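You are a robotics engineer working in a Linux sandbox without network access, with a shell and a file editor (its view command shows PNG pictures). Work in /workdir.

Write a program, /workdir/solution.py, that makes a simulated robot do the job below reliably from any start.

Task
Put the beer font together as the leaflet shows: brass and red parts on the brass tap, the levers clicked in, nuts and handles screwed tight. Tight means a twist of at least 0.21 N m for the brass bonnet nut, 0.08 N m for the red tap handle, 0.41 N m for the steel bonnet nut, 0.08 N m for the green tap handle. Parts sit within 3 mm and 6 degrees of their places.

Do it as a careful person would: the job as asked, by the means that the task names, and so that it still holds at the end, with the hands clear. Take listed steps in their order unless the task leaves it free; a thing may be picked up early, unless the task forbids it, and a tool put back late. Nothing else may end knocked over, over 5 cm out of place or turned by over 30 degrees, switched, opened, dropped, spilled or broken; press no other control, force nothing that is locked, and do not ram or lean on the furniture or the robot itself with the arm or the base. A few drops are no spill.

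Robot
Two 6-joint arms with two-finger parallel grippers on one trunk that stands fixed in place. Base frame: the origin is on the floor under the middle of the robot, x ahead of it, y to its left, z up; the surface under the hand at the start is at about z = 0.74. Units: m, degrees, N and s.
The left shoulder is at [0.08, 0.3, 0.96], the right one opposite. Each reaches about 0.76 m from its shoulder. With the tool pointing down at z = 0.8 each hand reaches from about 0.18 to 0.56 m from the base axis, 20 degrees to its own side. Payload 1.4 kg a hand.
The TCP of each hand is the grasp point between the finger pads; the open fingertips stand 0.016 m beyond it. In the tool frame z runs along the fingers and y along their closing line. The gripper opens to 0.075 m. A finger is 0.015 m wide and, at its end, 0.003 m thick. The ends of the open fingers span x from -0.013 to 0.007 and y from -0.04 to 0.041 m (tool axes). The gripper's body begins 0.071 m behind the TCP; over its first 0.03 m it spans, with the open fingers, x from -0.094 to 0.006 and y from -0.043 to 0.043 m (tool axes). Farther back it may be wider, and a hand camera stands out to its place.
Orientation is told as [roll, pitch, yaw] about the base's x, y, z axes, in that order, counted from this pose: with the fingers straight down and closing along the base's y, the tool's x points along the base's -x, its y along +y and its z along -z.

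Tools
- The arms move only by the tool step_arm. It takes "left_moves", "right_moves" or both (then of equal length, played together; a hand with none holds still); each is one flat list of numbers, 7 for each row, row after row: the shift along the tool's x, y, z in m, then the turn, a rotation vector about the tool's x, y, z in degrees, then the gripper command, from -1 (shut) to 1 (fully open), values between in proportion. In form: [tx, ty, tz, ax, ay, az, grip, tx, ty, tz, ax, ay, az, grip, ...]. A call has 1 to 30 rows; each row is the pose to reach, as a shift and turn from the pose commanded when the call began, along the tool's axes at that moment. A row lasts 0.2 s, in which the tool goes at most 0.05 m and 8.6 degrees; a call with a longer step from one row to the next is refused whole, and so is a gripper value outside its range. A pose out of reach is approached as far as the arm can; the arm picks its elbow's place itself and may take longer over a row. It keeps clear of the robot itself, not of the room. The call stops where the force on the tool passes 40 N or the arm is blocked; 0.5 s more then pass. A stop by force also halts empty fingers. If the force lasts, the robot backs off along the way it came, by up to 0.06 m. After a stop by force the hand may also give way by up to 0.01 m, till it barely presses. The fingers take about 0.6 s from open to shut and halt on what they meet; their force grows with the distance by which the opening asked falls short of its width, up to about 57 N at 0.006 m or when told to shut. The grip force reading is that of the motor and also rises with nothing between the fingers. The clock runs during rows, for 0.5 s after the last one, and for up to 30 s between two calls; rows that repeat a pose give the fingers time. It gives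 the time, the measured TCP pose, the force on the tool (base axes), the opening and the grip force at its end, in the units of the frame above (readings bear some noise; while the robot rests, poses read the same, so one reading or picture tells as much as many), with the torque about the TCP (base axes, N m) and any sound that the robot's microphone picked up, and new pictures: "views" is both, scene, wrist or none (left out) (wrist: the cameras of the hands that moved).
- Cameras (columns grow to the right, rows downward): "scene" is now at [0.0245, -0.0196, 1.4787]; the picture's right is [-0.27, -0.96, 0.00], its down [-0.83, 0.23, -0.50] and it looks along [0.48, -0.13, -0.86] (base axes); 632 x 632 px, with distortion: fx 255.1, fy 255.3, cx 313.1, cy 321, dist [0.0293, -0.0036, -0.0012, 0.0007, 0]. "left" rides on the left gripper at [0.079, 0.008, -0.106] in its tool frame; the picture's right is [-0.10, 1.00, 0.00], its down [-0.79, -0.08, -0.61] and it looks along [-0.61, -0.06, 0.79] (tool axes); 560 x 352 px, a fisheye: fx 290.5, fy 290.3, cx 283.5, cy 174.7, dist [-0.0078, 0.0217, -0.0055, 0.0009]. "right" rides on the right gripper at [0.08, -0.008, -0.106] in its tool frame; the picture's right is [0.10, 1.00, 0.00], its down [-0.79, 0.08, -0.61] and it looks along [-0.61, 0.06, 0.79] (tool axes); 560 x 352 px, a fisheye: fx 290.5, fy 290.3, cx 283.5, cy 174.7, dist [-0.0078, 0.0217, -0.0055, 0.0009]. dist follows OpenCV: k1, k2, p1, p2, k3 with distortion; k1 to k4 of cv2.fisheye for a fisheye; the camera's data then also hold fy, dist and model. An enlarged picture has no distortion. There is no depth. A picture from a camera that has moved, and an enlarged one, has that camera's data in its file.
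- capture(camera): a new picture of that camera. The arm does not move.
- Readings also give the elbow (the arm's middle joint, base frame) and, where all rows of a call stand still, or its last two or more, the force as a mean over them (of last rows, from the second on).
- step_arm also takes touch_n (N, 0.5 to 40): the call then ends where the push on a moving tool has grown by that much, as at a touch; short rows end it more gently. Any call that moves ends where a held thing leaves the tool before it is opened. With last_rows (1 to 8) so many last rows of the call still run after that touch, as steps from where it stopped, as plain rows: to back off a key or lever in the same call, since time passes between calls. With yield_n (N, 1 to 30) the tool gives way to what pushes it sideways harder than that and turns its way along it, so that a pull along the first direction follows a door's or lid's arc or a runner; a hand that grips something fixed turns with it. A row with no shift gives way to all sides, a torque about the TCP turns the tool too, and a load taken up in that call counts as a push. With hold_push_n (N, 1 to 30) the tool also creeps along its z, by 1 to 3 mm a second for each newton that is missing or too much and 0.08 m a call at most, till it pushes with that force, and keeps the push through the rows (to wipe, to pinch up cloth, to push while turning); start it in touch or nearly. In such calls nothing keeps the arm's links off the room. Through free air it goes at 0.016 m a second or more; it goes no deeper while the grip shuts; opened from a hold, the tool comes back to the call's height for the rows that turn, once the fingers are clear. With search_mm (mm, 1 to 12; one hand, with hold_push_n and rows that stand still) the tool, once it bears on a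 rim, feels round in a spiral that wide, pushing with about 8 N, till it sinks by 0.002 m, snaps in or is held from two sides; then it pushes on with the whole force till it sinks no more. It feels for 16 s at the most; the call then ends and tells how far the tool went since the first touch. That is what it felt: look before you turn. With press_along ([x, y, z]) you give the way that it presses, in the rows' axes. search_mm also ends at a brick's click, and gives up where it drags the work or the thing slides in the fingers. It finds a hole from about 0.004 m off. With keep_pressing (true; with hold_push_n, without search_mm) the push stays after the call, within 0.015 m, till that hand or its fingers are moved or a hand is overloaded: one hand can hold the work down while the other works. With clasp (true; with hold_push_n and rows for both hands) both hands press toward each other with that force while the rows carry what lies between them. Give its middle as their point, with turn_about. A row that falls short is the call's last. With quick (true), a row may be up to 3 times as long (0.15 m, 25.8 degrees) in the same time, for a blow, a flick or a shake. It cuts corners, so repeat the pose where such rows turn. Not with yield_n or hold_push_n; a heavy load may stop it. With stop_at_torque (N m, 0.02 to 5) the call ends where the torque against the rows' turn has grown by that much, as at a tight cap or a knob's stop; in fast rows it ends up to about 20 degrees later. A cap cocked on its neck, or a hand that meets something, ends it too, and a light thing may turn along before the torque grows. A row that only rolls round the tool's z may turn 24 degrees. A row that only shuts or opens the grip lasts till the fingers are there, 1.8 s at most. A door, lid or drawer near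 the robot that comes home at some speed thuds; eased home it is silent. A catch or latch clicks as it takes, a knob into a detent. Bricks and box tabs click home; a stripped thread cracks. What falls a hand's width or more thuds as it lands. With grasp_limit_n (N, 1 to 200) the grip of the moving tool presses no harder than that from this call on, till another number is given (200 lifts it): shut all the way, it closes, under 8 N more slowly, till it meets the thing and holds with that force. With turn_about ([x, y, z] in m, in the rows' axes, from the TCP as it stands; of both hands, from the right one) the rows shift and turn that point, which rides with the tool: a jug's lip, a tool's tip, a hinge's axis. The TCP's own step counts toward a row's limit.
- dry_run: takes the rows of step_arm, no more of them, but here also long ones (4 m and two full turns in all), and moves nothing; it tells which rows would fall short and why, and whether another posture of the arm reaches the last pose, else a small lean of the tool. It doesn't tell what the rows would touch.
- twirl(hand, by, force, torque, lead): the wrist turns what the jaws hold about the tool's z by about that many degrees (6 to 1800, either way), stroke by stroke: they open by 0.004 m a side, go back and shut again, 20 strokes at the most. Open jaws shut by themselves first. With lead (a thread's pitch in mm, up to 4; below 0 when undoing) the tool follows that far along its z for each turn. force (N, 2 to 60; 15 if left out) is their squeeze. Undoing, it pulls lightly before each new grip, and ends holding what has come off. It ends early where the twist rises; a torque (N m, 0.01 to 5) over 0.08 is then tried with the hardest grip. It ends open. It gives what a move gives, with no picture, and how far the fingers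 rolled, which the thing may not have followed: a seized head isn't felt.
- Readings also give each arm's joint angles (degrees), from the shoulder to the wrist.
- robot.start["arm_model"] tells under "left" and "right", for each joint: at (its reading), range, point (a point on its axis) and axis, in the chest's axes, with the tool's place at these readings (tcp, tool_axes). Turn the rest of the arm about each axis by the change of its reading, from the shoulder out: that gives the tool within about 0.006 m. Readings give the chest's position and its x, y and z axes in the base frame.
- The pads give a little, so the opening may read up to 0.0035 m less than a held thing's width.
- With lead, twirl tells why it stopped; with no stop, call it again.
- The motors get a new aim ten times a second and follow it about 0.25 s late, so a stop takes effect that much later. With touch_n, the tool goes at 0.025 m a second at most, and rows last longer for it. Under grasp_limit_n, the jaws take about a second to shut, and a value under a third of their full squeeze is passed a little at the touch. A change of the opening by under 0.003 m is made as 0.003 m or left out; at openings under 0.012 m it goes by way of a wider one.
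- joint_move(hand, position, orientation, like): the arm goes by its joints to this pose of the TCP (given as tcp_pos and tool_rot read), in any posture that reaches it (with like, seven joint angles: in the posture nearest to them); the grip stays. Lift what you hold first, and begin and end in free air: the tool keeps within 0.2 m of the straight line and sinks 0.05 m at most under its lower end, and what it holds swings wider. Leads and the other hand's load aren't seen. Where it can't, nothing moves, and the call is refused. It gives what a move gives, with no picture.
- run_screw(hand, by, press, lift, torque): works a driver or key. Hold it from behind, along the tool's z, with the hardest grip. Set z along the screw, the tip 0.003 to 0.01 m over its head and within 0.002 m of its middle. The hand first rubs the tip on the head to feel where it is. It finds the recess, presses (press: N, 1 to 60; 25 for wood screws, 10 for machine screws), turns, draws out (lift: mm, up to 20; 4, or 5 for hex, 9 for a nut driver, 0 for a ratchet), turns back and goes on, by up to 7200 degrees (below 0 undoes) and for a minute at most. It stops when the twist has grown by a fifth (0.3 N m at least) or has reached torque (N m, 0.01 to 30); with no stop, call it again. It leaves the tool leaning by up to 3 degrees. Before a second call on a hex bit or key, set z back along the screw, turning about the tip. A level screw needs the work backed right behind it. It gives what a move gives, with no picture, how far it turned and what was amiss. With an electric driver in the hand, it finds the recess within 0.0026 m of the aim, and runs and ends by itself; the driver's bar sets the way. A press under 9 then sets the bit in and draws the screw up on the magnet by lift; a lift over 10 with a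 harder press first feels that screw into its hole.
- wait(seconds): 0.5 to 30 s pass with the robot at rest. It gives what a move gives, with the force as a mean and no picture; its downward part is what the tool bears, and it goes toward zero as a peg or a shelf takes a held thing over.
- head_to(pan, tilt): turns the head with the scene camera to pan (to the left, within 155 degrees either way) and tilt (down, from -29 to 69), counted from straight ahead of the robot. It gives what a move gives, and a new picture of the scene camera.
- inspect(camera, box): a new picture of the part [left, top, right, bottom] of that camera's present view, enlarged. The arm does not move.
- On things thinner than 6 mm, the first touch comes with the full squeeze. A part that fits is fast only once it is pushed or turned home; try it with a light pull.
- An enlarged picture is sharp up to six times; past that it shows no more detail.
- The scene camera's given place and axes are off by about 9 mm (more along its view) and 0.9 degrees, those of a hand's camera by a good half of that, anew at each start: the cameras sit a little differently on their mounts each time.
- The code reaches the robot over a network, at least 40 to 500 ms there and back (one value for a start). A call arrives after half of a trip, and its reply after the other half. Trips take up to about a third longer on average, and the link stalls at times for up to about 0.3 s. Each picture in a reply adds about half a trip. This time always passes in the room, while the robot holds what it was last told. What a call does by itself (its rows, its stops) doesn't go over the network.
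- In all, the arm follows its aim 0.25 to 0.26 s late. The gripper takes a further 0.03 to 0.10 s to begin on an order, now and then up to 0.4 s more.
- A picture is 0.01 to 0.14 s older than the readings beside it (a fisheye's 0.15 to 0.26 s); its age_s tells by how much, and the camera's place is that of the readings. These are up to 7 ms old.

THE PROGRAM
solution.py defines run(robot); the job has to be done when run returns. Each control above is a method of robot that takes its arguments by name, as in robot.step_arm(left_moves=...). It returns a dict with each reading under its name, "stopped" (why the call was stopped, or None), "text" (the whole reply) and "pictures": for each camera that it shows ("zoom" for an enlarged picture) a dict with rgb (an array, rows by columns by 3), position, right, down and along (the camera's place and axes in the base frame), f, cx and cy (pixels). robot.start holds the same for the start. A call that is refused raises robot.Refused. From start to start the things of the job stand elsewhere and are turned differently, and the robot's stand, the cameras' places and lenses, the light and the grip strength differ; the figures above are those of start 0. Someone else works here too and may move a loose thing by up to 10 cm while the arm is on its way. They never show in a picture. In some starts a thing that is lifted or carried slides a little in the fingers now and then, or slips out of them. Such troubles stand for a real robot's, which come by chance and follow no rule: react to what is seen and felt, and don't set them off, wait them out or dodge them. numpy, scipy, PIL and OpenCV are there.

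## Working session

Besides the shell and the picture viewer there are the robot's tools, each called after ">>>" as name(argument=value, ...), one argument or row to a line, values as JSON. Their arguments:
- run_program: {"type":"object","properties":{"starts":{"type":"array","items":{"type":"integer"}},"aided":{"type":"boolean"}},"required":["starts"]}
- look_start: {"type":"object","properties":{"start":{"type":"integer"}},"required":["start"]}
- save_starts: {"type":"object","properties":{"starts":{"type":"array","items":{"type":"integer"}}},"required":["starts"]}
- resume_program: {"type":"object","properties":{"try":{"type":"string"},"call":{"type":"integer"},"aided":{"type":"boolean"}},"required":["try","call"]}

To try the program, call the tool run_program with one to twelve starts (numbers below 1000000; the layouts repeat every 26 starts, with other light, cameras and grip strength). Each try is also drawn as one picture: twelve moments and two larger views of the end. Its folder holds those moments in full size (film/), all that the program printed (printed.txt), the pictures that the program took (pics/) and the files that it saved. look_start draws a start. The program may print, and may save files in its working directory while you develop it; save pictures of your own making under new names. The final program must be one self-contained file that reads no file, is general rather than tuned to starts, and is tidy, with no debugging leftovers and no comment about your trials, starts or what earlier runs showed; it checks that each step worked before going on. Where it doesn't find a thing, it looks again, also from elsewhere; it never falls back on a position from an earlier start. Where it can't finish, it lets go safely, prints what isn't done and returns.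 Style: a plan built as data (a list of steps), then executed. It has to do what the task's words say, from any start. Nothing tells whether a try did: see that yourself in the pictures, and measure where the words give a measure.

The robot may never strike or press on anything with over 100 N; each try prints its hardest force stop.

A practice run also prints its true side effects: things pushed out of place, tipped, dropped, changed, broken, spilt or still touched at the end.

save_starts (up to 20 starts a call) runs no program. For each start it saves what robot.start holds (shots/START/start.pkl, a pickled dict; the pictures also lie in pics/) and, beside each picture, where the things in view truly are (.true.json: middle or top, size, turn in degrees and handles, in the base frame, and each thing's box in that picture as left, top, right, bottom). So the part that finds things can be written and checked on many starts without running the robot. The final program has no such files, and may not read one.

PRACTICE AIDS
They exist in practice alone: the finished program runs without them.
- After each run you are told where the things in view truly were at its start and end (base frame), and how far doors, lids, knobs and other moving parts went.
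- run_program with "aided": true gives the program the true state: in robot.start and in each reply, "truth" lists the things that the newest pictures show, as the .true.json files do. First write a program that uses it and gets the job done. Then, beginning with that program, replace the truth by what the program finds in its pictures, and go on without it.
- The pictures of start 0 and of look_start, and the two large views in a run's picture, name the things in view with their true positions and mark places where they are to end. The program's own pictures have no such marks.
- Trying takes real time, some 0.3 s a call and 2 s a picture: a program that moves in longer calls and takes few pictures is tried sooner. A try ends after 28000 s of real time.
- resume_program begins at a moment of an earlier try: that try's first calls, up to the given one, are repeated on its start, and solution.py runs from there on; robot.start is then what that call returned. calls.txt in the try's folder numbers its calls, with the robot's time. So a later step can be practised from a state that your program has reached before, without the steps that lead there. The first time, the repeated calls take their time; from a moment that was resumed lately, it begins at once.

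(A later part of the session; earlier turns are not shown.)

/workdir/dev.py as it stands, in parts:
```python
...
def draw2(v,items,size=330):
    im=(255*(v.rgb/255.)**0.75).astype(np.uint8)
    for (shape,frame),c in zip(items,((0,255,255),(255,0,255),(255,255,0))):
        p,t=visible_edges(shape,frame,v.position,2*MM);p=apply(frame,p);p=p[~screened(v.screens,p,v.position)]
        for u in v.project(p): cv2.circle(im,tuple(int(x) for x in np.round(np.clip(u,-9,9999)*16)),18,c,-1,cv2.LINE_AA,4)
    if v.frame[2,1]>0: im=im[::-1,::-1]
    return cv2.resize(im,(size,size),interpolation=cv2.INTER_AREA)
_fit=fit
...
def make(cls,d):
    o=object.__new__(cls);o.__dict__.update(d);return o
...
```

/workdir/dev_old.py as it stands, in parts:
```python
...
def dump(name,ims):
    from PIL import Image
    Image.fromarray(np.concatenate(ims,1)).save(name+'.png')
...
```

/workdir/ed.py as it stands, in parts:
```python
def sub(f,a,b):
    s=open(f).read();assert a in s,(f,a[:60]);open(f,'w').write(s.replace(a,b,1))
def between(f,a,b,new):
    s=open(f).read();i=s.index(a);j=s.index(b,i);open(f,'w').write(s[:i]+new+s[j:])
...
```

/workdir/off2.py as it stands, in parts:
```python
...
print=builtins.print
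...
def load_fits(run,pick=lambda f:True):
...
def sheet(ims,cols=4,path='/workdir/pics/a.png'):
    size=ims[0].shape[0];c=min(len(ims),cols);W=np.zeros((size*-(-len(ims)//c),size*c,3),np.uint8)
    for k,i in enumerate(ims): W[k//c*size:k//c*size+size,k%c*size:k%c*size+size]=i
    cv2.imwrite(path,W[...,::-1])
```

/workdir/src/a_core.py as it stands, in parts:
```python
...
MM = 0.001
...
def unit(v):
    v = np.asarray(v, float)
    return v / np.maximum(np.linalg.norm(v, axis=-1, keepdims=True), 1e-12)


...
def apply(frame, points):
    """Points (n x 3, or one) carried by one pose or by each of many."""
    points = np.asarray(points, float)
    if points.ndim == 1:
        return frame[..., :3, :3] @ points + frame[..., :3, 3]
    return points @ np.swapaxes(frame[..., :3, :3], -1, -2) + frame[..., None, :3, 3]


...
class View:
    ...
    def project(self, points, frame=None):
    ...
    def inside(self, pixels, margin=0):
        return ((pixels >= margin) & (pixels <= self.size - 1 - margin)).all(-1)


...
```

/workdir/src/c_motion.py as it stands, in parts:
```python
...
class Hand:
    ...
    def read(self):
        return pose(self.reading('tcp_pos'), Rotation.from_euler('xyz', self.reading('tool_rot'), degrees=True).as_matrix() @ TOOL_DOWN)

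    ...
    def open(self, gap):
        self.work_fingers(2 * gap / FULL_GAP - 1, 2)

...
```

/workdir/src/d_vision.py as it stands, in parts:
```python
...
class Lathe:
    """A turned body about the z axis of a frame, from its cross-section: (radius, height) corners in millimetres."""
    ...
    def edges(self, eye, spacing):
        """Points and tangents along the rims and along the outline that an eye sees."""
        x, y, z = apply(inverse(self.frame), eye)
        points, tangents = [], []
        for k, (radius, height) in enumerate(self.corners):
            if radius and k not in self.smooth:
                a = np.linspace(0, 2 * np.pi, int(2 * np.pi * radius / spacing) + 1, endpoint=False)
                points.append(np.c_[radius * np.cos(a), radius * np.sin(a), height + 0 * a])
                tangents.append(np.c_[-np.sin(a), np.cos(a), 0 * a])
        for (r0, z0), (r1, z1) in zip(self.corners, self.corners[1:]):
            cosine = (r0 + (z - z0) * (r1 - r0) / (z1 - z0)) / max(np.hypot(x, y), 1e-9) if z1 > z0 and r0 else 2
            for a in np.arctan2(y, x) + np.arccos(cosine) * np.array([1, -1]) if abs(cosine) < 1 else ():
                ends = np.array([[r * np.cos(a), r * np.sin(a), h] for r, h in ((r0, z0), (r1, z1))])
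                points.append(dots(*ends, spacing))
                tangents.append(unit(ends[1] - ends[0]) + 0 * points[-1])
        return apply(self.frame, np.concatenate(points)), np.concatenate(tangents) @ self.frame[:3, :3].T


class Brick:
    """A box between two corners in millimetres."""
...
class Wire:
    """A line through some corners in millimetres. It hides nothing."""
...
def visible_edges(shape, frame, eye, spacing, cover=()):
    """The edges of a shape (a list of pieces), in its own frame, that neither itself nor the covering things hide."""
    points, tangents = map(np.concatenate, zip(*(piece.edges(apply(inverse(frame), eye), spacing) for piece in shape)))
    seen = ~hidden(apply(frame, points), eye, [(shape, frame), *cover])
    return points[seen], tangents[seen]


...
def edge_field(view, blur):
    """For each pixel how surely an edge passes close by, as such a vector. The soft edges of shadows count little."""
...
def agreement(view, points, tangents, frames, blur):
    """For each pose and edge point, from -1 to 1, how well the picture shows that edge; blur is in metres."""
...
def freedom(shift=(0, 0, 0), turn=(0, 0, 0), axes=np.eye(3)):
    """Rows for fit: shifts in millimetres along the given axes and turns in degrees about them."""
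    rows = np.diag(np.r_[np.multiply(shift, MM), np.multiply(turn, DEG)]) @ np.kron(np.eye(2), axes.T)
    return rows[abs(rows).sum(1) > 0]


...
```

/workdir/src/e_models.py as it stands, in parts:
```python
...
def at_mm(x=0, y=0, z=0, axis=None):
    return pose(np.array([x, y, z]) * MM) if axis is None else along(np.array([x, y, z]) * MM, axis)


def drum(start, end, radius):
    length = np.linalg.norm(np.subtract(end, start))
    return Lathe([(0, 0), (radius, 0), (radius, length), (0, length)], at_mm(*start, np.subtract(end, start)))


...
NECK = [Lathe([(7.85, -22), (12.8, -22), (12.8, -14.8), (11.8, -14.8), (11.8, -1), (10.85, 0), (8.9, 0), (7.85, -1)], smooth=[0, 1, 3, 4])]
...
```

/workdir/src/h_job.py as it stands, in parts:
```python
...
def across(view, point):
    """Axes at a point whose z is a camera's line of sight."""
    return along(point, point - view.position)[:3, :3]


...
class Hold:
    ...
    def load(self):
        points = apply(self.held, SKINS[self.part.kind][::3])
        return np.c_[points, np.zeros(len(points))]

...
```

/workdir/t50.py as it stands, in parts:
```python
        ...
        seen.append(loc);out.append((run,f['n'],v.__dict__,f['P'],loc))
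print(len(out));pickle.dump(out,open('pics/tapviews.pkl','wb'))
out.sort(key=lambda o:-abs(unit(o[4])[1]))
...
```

View /workdir/pics/a.png

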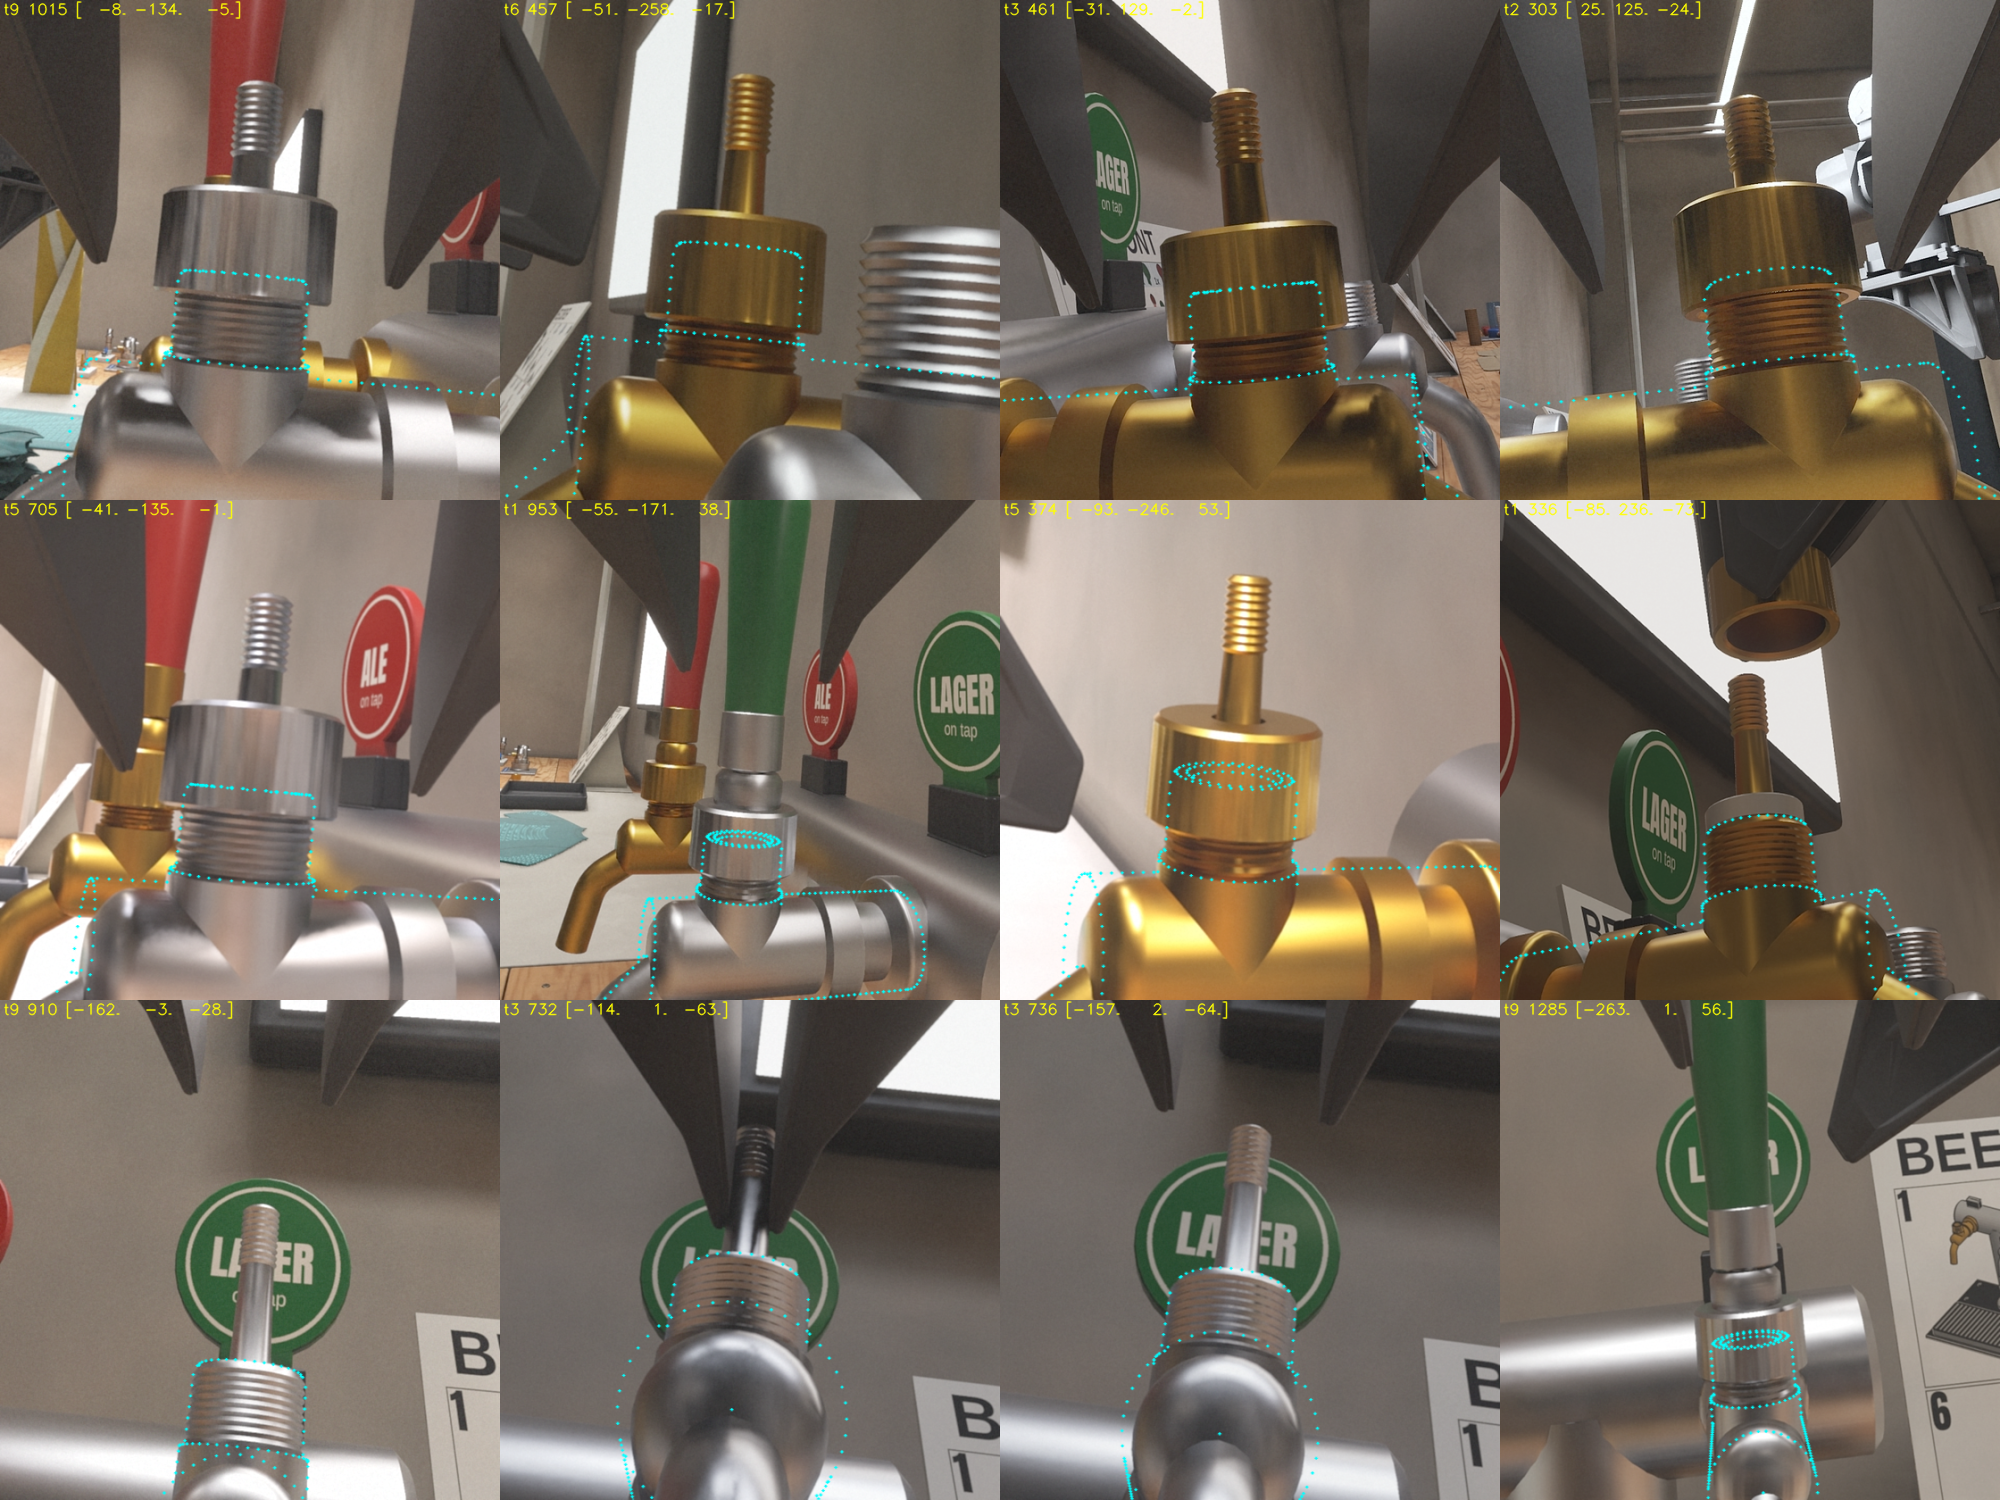

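```bash
cd /workdir; cat > t51.py <<'X'
exec(open('off2.py').read())
import off2
out=pickle.load(open('pics/tapviews.pkl','rb'))
out=[o for o in out if o[4][2]>-0.12][::2]
V=[(make(View,o[2]),o[3]) for o in out]
for v,P in V:
    edge_field(v,1);f=v.fields[0];v.fields={0:f}
def body(p):
    zc,R,x0,a,b,x1,x2,Rs,Rk,x3,Rf=p
    t=np.radians([0,25,50,70,90])
    front=[(R-b+b*np.sin(u),x0+a-a*np.cos(u)) for u in t]
    c=[(0,x0)]+front+[(R,x1),(Rs,x1),(Rs,x2),(Rk,x2),(Rk,x3),(Rf,x3),(Rf,x3+6),(0,x3+6)]
    an=np.radians(np.arange(0,361,15))
    seam=Wire(np.c_[12.8*np.cos(an),12.8*np.sin(an),zc+np.sqrt(np.maximum(R*R-(12.8*np.sin(an))**2,0))])
    return [Lathe(c,at_mm(z=zc,axis=(1,0,0)),smooth=range(6)),seam]
def score(p,blur):
    sh=body(p);tot=0
    for v,P in V:
        pts,tan=visible_edges(sh,P,v.position,2*MM,[(NECK,P)])
        tot+=agreement(v,pts,tan,P,blur).sum()
    return tot/len(V)
p=np.array([-32,13,-26.5,6,6,24,36,15.5,11,49,19.])
for blur,steps in((0.6*MM,(-2,-1,1,2)),(0.6*MM,(-1,-.5,.5,1)),(0.3*MM,(-.5,-.25,.25,.5)),(0.3*MM,(-.2,.2))):
    best=score(p,blur)
    for k in range(len(p)):
        q0=p.copy()
        for d in steps:
            q=q0.copy();q[k]+=d
            if q[1]<12.8: continue
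            s=score(q,blur)
            if s>best: best,p=s,q
    print(best,np.round(p,2).tolist(),flush=True)
out=pickle.load(open('pics/tapviews.pkl','rb'))
out.sort(key=lambda o:-abs(unit(o[4])[1]));ims=[]
for run,n,v,P,loc in out[:40:5]+out[-4:]:
    v=make(View,v);im=draw2(v,[(body(p)+NECK,P)],450);ims.append(im)
sheet(ims,4)
X
time python3 t51.py
```

```text
56.124107511700984 [-31.0, 13.0, -24.5, 5.0, 8.0, 25.0, 35.0, 15.5, 10.0, 49.0, 18.0]
57.592863410350624 [-31.0, 13.0, -24.5, 5.5, 8.0, 24.5, 35.0, 15.5, 10.0, 49.0, 18.5]
41.62534271769503 [-31.0, 13.0, -24.5, 5.5, 7.75, 24.75, 35.0, 15.75, 9.75, 49.5, 18.5]
43.57200047077831 [-31.2, 12.8, -24.7, 5.5, 7.75, 24.75, 35.0, 15.75, 9.55, 49.7, 18.7]
real	0m34.791s
user	0m33.412s
sys	0m1.339s
```

View /workdir/pics/a.png

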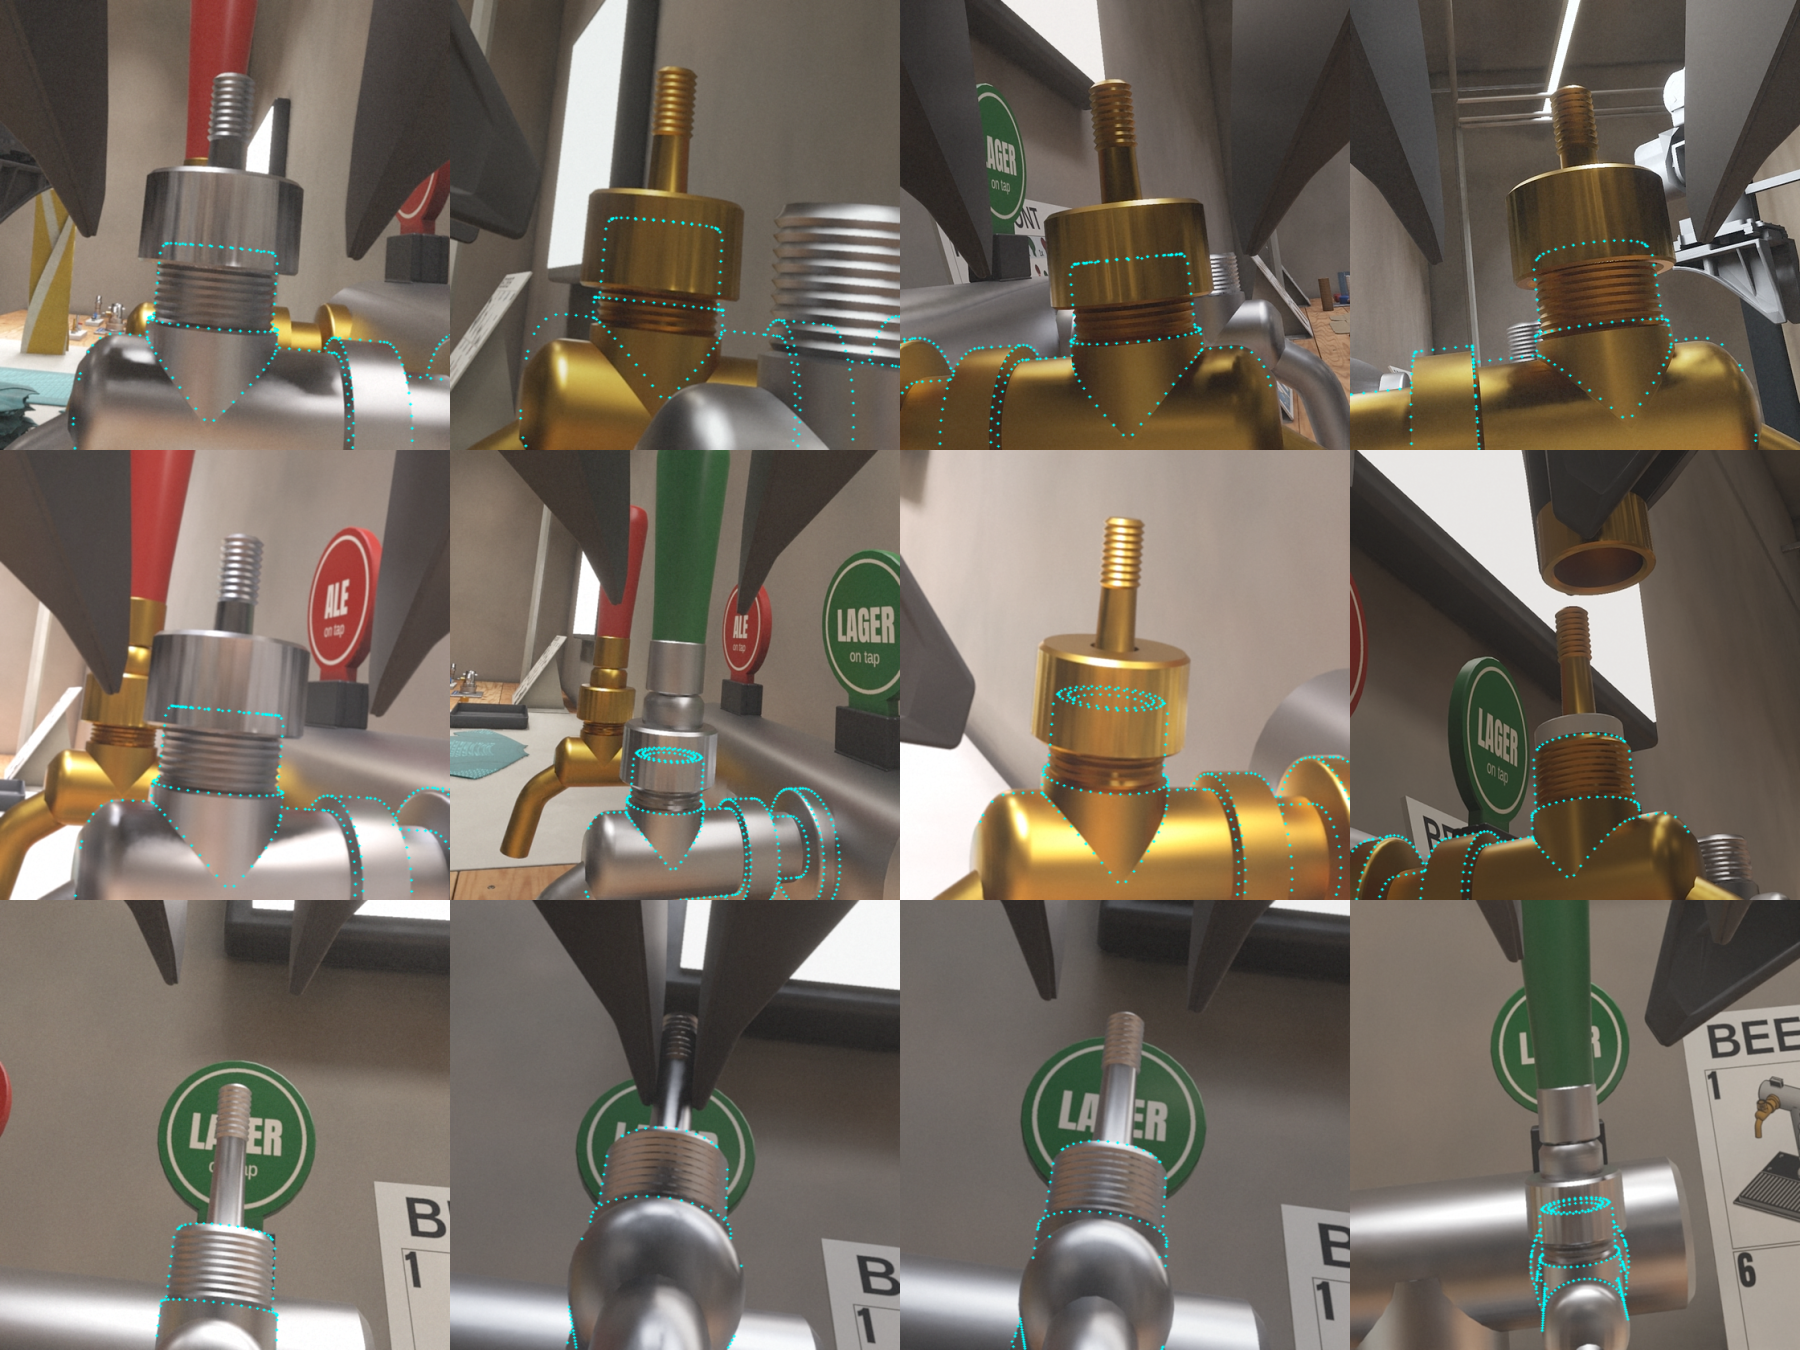

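```bash
cd /workdir; cp -r src src_bak6; cat ed.py; cat > p1.py <<'X'
from ed import *
sub(D,"""        for k, (radius, height) in enumerate(self.corners):
            if radius and k not in self.smooth:
                a = np.linspace(0, 2 * np.pi, int(2 * np.pi * radius / spacing) + 1, endpoint=False)
""","""        runs = np.roll(self.corners, -1, 0) - self.corners
        for k, (radius, height) in enumerate(self.corners):
            if radius:
                a = np.linspace(0, 2 * np.pi, int(2 * np.pi * radius / spacing) + 1, endpoint=False)
                if k in self.smooth:
                    before, after = (dz * (x * np.cos(a) + y * np.sin(a) - radius) - dr * (z - height) for dr, dz in runs[[k - 1, k]])
                    a = a[before * after < 0]
""")
X
python3 p1.py
cat > t52.py <<'X'
exec(open('off2.py').read())
import off2
out=pickle.load(open('pics/tapviews.pkl','rb'))
V=[(make(View,o[2]),o[3]) for o in out if o[4][2]<0.01][:70]
for v,P in V:
    edge_field(v,1);f=v.fields[0];v.fields={0:f}
NK=[Lathe([(7.85, -31), (12.8, -31), (12.8, -14.8), (11.8, -14.8), (11.8, -1), (10.85, 0), (8.9, 0), (7.85, -1)], smooth=[0, 1, 3, 4])]
def body(p):
    zc,R,x0,r1,r2,r3,xe,sx,sz,ex,ez,sr=p
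    c=[(0,x0),(r1,x0),(r2,x0+2),(r3,x0+4),(R,xe),(R,24.8),(15.75,24.8),(15.75,35),(9.6,35),(9.6,49.7),(18.7,49.7),(18.7,56),(0,56)]
    an=np.radians(np.arange(0,361,15))
    seam=Wire(np.c_[12.8*np.cos(an),12.8*np.sin(an),zc+np.sqrt(np.maximum(R*R-(12.8*np.sin(an))**2,0))])
    L=np.hypot(ex-sx,ez-sz)
    spout=Lathe([(0,0),(sr,0),(sr,L),(0,L)],at_mm(sx,0,sz,(ex-sx,0,ez-sz)),smooth=range(4))
    return [Lathe(c,at_mm(z=zc,axis=(1,0,0)),smooth=range(5)),seam,spout]
def score(p,blur):
    sh=body(p);tot=0
    for v,P in V:
        pts,tan=visible_edges(sh,P,v.position,2*MM,[(NK,P)])
        tot+=(agreement(v,pts,tan,P,blur)-0.1*v.inside(v.project(apply(P,pts)),2)).sum()
    return tot/len(V)
p=np.array([-31.1,12.85,-25,6,10,12,-18,-18,-35,-34,-50,6])
for blur,steps in((0.8*MM,(-2,-1,1,2)),(0.6*MM,(-1,-.5,.5,1)),(0.3*MM,(-.5,-.25,.25,.5)),(0.3*MM,(-.2,.2))):
    best=score(p,blur)
    for k in range(len(p)):
        q0=p.copy()
        for d in steps:
            q=q0.copy();q[k]+=d
            if q[1]<12.8 or q[5]>q[1] or q[6]<q[2]+4.5: continue
            s=score(q,blur)
            if s>best: best,p=s,q
    print(best,np.round(p,2).tolist(),flush=True)
out=pickle.load(open('pics/tapviews.pkl','rb'))
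out=[o for o in out if o[4][2]<-0.04];ims=[]
for run,n,v,P,loc in out[::len(out)//8][:8]:
    v=make(View,v);im=draw2(v,[(body(p)+NK,P)],400);ims.append(im)
sheet(ims,4)
X
time python3 t52.py
```

```text
def sub(f,a,b):
    s=open(f).read();assert a in s,(f,a[:60]);open(f,'w').write(s.replace(a,b,1))
def between(f,a,b,new):
    s=open(f).read();i=s.index(a);j=s.index(b,i);open(f,'w').write(s[:i]+new+s[j:])
A,B,C,D,E,F,G,H=['/workdir/src/'+n+'.py' for n in('a_core','b_calib','c_motion','d_vision','e_models','f_scene','g_plan','h_job')]
52.814913586672674 [-31.1, 12.85, -25.0, 7.0, 9.0, 12.0, -18.0, -20.0, -34.0, -36.0, -48.0, 5.0]
48.36479272676674 [-31.1, 12.85, -25.5, 7.5, 8.0, 12.0, -18.5, -20.0, -34.0, -37.0, -47.0, 5.0]
31.795153028977094 [-31.35, 12.85, -25.5, 7.25, 8.25, 12.25, -18.5, -19.5, -34.25, -37.5, -47.0, 5.0]
31.973167094986067 [-31.35, 12.85, -25.5, 7.45, 8.25, 12.25, -18.5, -19.3, -34.45, -37.7, -46.8, 5.0]
real	0m45.402s
user	0m43.916s
sys	0m1.416s
```

View /workdir/pics/a.png

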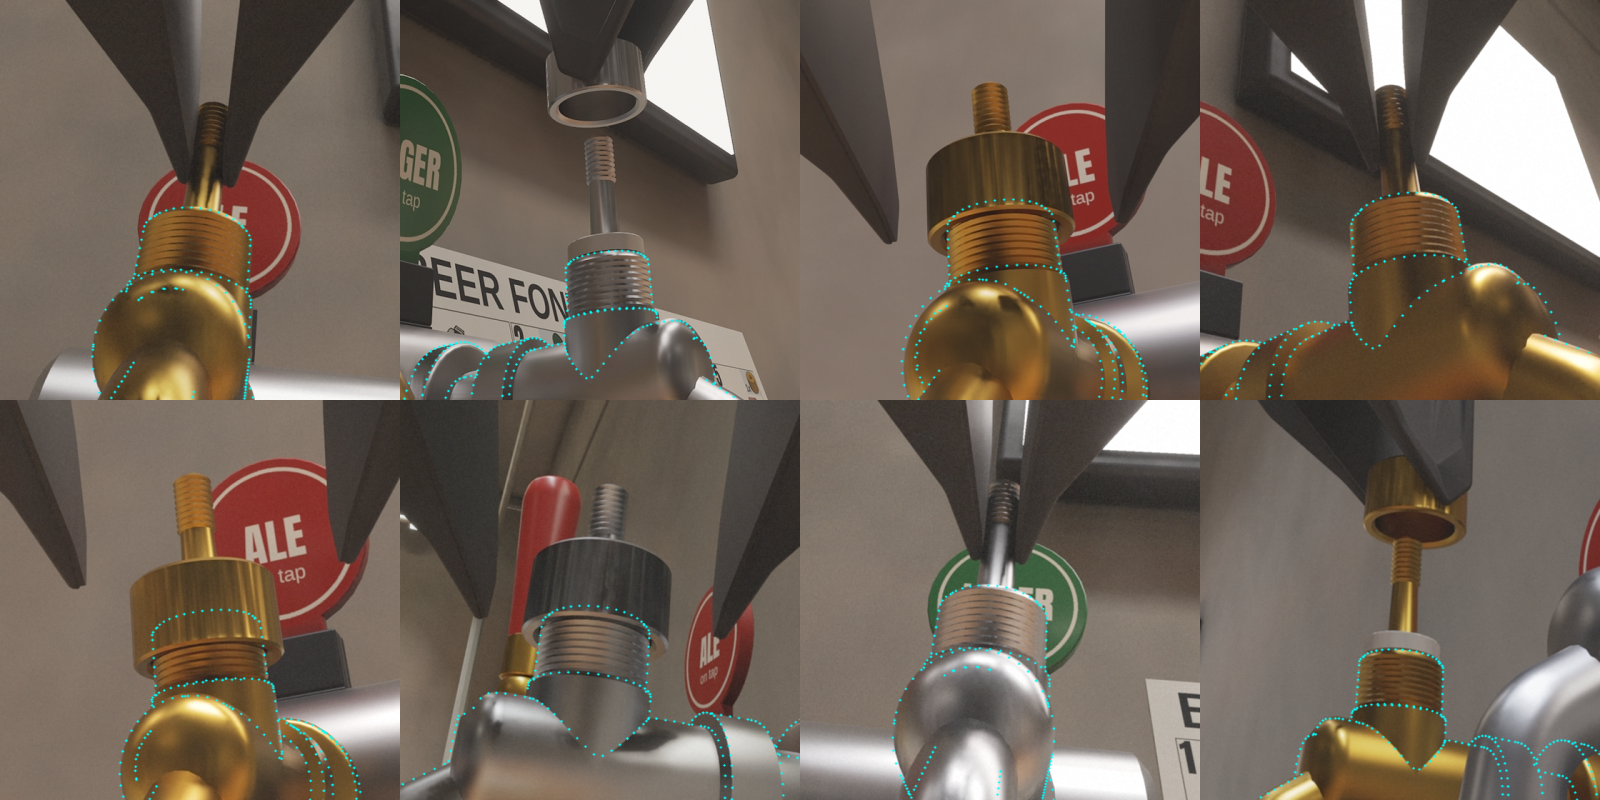

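```bash
cd /workdir; cat > p1.py <<'X'
from ed import *
between(E,"NECK = [","PLATE = ","""NECK = [Lathe([(7.85, -31), (12.8, -31), (12.8, -14.8), (11.8, -14.8), (11.8, -1), (10.85, 0), (8.9, 0), (7.85, -1)], smooth=[0, 1, 3, 4])]
SOCKET = [Brick((-6, -15.7, -18), (6, 15.7, 0))]
TAP = [Lathe([(0, -25.3), (6.5, -25), (9.6, -23.3), (11.9, -21.3), (12.85, -18.5), (12.85, 30), (9.6, 30), (9.6, 54), (0, 54)], at_mm(z=-31.2, axis=(1, 0, 0)), range(9)),
       drum((24.8, 0, -31.2), (35, 0, -31.2), 15.75), drum((49.7, 0, -31.2), (56, 0, -31.2), 18.7),
       drum((-17, 0, -33), (-37.7, 0, -46.8), 5.2), drum((-35, 0, -46), (-42, 0, -80), 8)]
SEAM = [Wire([(12.8 * np.cos(a), 12.8 * np.sin(a), 12.8 * abs(np.cos(a)) - 31.1) for a in np.radians(range(0, 361, 15))])]
""")
X
python3 p1.py
cat > t53.py <<'X'
exec(open('off2.py').read())
import off2
run=sys.argv[1]
F=load_fits(run,lambda f:f['who'] in('register','register_whole') and f['shape'][0][0]=='Lathe')
res=[]
for f in F:
    v=f['views'][0];big=TAP[:4]+SEAM+NECK+f['shape'][1:];small=NECK+f['shape'][1:]
    size=np.linalg.norm(f['ways'][0])/MM;ax=across(v,f['frame'][:3,3])
    t=time.process_time()
    A,sa=off2._fit([v],big,f['frame'],f['ways'],blurs=(0.6*size*MM,0.6*MM,0.2*MM),cover=f['cover'],pull=0.002)
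    t=time.process_time()-t
    B,sb=off2._fit([v],small,A,freedom((0.25,0.25,0),axes=ax),blurs=(0.3*MM,0.2*MM),cover=f['cover']+[(TAP,A)],pull=0.004)
    C,sc=off2._fit([v],big,A,freedom((0.3,0.3,2),(0,0,0.5),axes=ax),blurs=(0.4*MM,0.2*MM),cover=f['cover'],pull=0.004)
    d=lambda P:((P-f['frame'])[:3,3]@ax)*1000
    res.append(dict(n=f['n'],who=f['who'],pos=v.position,old=d(f['P']),s=f['s'],A=d(A),sa=sa,B=d(B),sb=sb,C=d(C),sc=sc,t=t,PA=A))
    v.fields={}
pickle.dump(res,open(f'pics/reg_{run}.pkl','wb'))
X
(for s in 2 6 1; do python3 t53.py 037_start$s; done) & (for s in 3 9 5; do python3 t53.py 037_start$s; done); wait
cat > t54.py <<'X'
import pickle,numpy as np
np.set_printoptions(precision=2,suppress=True,linewidth=200)
for s in (1,2,3,5,6,9):
    R=pickle.load(open(f'pics/reg_037_start{s}.pkl','rb'))
    g=lambda k:np.array([r[k] for r in R])
    dA=np.linalg.norm((g('A')-g('old'))[:,:2],axis=1);ok=dA<1
    print(s,len(R),'t %.2f'%g('t').mean(),'scores old',np.percentile(g('s'),[0,5,50]),'A',np.percentile(g('sa'),[0,5,50]),'C',np.percentile(g('sc'),[0,5,50]),'rms A-old',(g('A')-g('old'))[ok].std(0)[:2],'B-old',(g('B')-g('old'))[ok].std(0)[:2],'C-old',(g('C')-g('old'))[ok].std(0))
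    print('   differ:',' '.join('%d(%.1f %.2f>%.2f)'%(r['n'],d,r['s'],r['sa']) for r,d in zip(R,dA) if d>1))
X
python3 t54.py
```

```text
1 138 t 0.25 scores old [0.22 0.3  0.4 ] A [0.16 0.23 0.39] C [0.18 0.24 0.43] rms A-old [0.13 0.14] B-old [0.07 0.09] C-old [0.14 0.12 1.86]
   differ: 261(5.5 0.53>0.18) 348(2.9 0.38>0.26) 348(11.4 0.57>0.40) 353(11.0 0.26>0.38) 425(8.1 0.30>0.50) 602(1.6 0.30>0.20) 606(1.7 0.30>0.20) 610(1.8 0.31>0.19) 616(2.1 0.34>0.21) 621(1.6 0.28>0.16) 683(11.2 0.45>0.32) 688(11.6 0.22>0.35) 803(5.8 0.47>0.48)
2 182 t 0.26 scores old [0.12 0.19 0.37] A [0.1  0.21 0.37] C [0.1  0.23 0.42] rms A-old [0.17 0.16] B-old [0.13 0.1 ] C-old [0.19 0.13 1.67]
   differ: 273(11.5 0.47>0.31) 277(1.3 0.35>0.33) 295(1.5 0.29>0.34) 381(7.4 0.18>0.43) 426(1.0 0.32>0.44) 618(4.7 0.22>0.22) 626(4.9 0.25>0.30) 662(11.6 0.12>0.10) 669(15.6 0.17>0.27) 705(2.4 0.24>0.13) 705(3.7 0.13>0.11) 712(1.3 0.25>0.40) 792(4.2 0.29>0.28) 796(5.8 0.19>0.24) 810(4.4 0.18>0.27) 901(11.0 0.32>0.36) 905(1.6 0.51>0.35) 925(10.9 0.22>0.18) 991(10.0 0.19>0.44) 1058(2.9 0.32>0.32)
3 194 t 0.26 scores old [0.18 0.26 0.37] A [0.18 0.22 0.37] C [0.18 0.29 0.44] rms A-old [0.21 0.2 ] B-old [0.19 0.13] C-old [0.22 0.13 2.68]
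   differ: 261(4.0 0.42>0.49) 269(1.6 0.29>0.27) 273(5.5 0.27>0.41) 277(5.5 0.28>0.42) 281(4.0 0.32>0.41) 285(4.0 0.30>0.41) 289(1.5 0.28>0.27) 293(4.1 0.28>0.40) 297(1.5 0.29>0.27) 301(5.5 0.29>0.41) 305(4.0 0.30>0.41) 309(1.6 0.28>0.28) 313(5.5 0.26>0.42) 317(3.8 0.30>0.36) 329(5.5 0.28>0.42) 333(5.5 0.28>0.41) 337(4.0 0.31>0.41) 345(3.9 0.29>0.41) 369(11.3 0.50>0.30) 442(8.7 0.26>0.41) 443(4.7 0.37>0.38) 487(8.9 0.27>0.39) 488(4.7 0.40>0.42) 532(8.7 0.25>0.41) 777(1.1 0.34>0.33) 813(3.1 0.43>0.21) 813(11.2 0.43>0.32) 818(11.2 0.19>0.30) 945(1.5 0.32>0.30) 1025(1.0 0.30>0.27)
5 144 t 0.25 scores old [0.27 0.31 0.41] A [0.22 0.28 0.39] C [0.23 0.35 0.45] rms A-old [0.14 0.19] B-old [0.07 0.12] C-old [0.17 0.14 1.39]
   differ: 303(11.6 0.45>0.42) 373(5.6 0.34>0.44) 690(11.1 0.34>0.39) 811(3.0 0.29>0.44) 812(4.2 0.42>0.39)
6 209 t 0.24 scores old [0.   0.33 0.43] A [0.   0.3  0.42] C [0.   0.38 0.45] rms A-old [0.14 0.12] B-old [0.08 0.12] C-old [0.16 0.11 1.36]
   differ: 384(11.5 0.42>0.47) 456(5.4 0.34>0.50) 457(4.7 0.44>0.38) 968(1.3 0.33>0.39) 973(11.5 0.45>0.39) 977(8.9 0.37>0.42)
9 200 t 0.24 scores old [0.2  0.24 0.41] A [0.15 0.23 0.42] C [0.23 0.25 0.45] rms A-old [0.14 0.14] B-old [0.12 0.09] C-old [0.15 0.13 1.67]
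   differ: 285(11.5 0.39>0.46) 360(8.5 0.26>0.49) 361(4.4 0.36>0.41) 403(7.6 0.21>0.55) 673(1.9 0.27>0.24) 681(1.6 0.29>0.25) 689(2.0 0.27>0.26) 693(3.4 0.23>0.17) 699(4.1 0.21>0.24) 757(3.7 0.30>0.24) 761(3.8 0.27>0.24) 765(3.9 0.26>0.23) 769(3.9 0.26>0.25) 773(2.8 0.25>0.23) 777(2.9 0.21>0.24) 781(4.0 0.25>0.23) 787(3.4 0.20>0.15) 794(1.0 0.43>0.32) 850(3.7 0.27>0.24) 854(3.7 0.26>0.24) 858(3.9 0.23>0.22) 862(3.0 0.23>0.24) 870(2.6 0.26>0.22) 874(3.0 0.22>0.24) 878(3.9 0.25>0.25) 882(4.0 0.26>0.23) 888(3.2 0.20>0.25) 892(6.6 0.29>0.43) 893(4.5 0.26>0.19) 946(6.0 0.24>0.42) 965(8.2 0.24>0.42) 999(11.5 0.50>0.34)
```

```bash
cd /workdir; cat > t55.py <<'X'
exec(open('off2.py').read())
ims=[]
for a in sys.argv[1:]:
    s,n=a.split(':');run='037_start'+s
    R=[r for r in pickle.load(open(f'pics/reg_{run}.pkl','rb')) if r['n']==int(n)]
    F=load_fits(run,lambda f:f['who'] in('register','register_whole') and f['n']==int(n))
    r,f=max(zip(R,F),key=lambda x:np.linalg.norm(x[0]['A']-x[0]['old']))
    im=draw2(f['views'][0],[(TAP[:4]+SEAM+NECK+f['shape'][1:],r['PA']),(f['shape'],f['P'])],400)
    cv2.putText(im,'%s old %s new %s'%(a,r['old'][:2].round(1),r['A'][:2].round(1)),(3,14),0,0.45,(255,255,0),1,cv2.LINE_AA);ims.append(im)
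sheet(ims,4)
X
python3 t55.py 1:348 1:261 1:606 2:273 2:901 2:925 3:273 3:269 9:765 9:699 9:787 6:973
```

```text
(no output)
```

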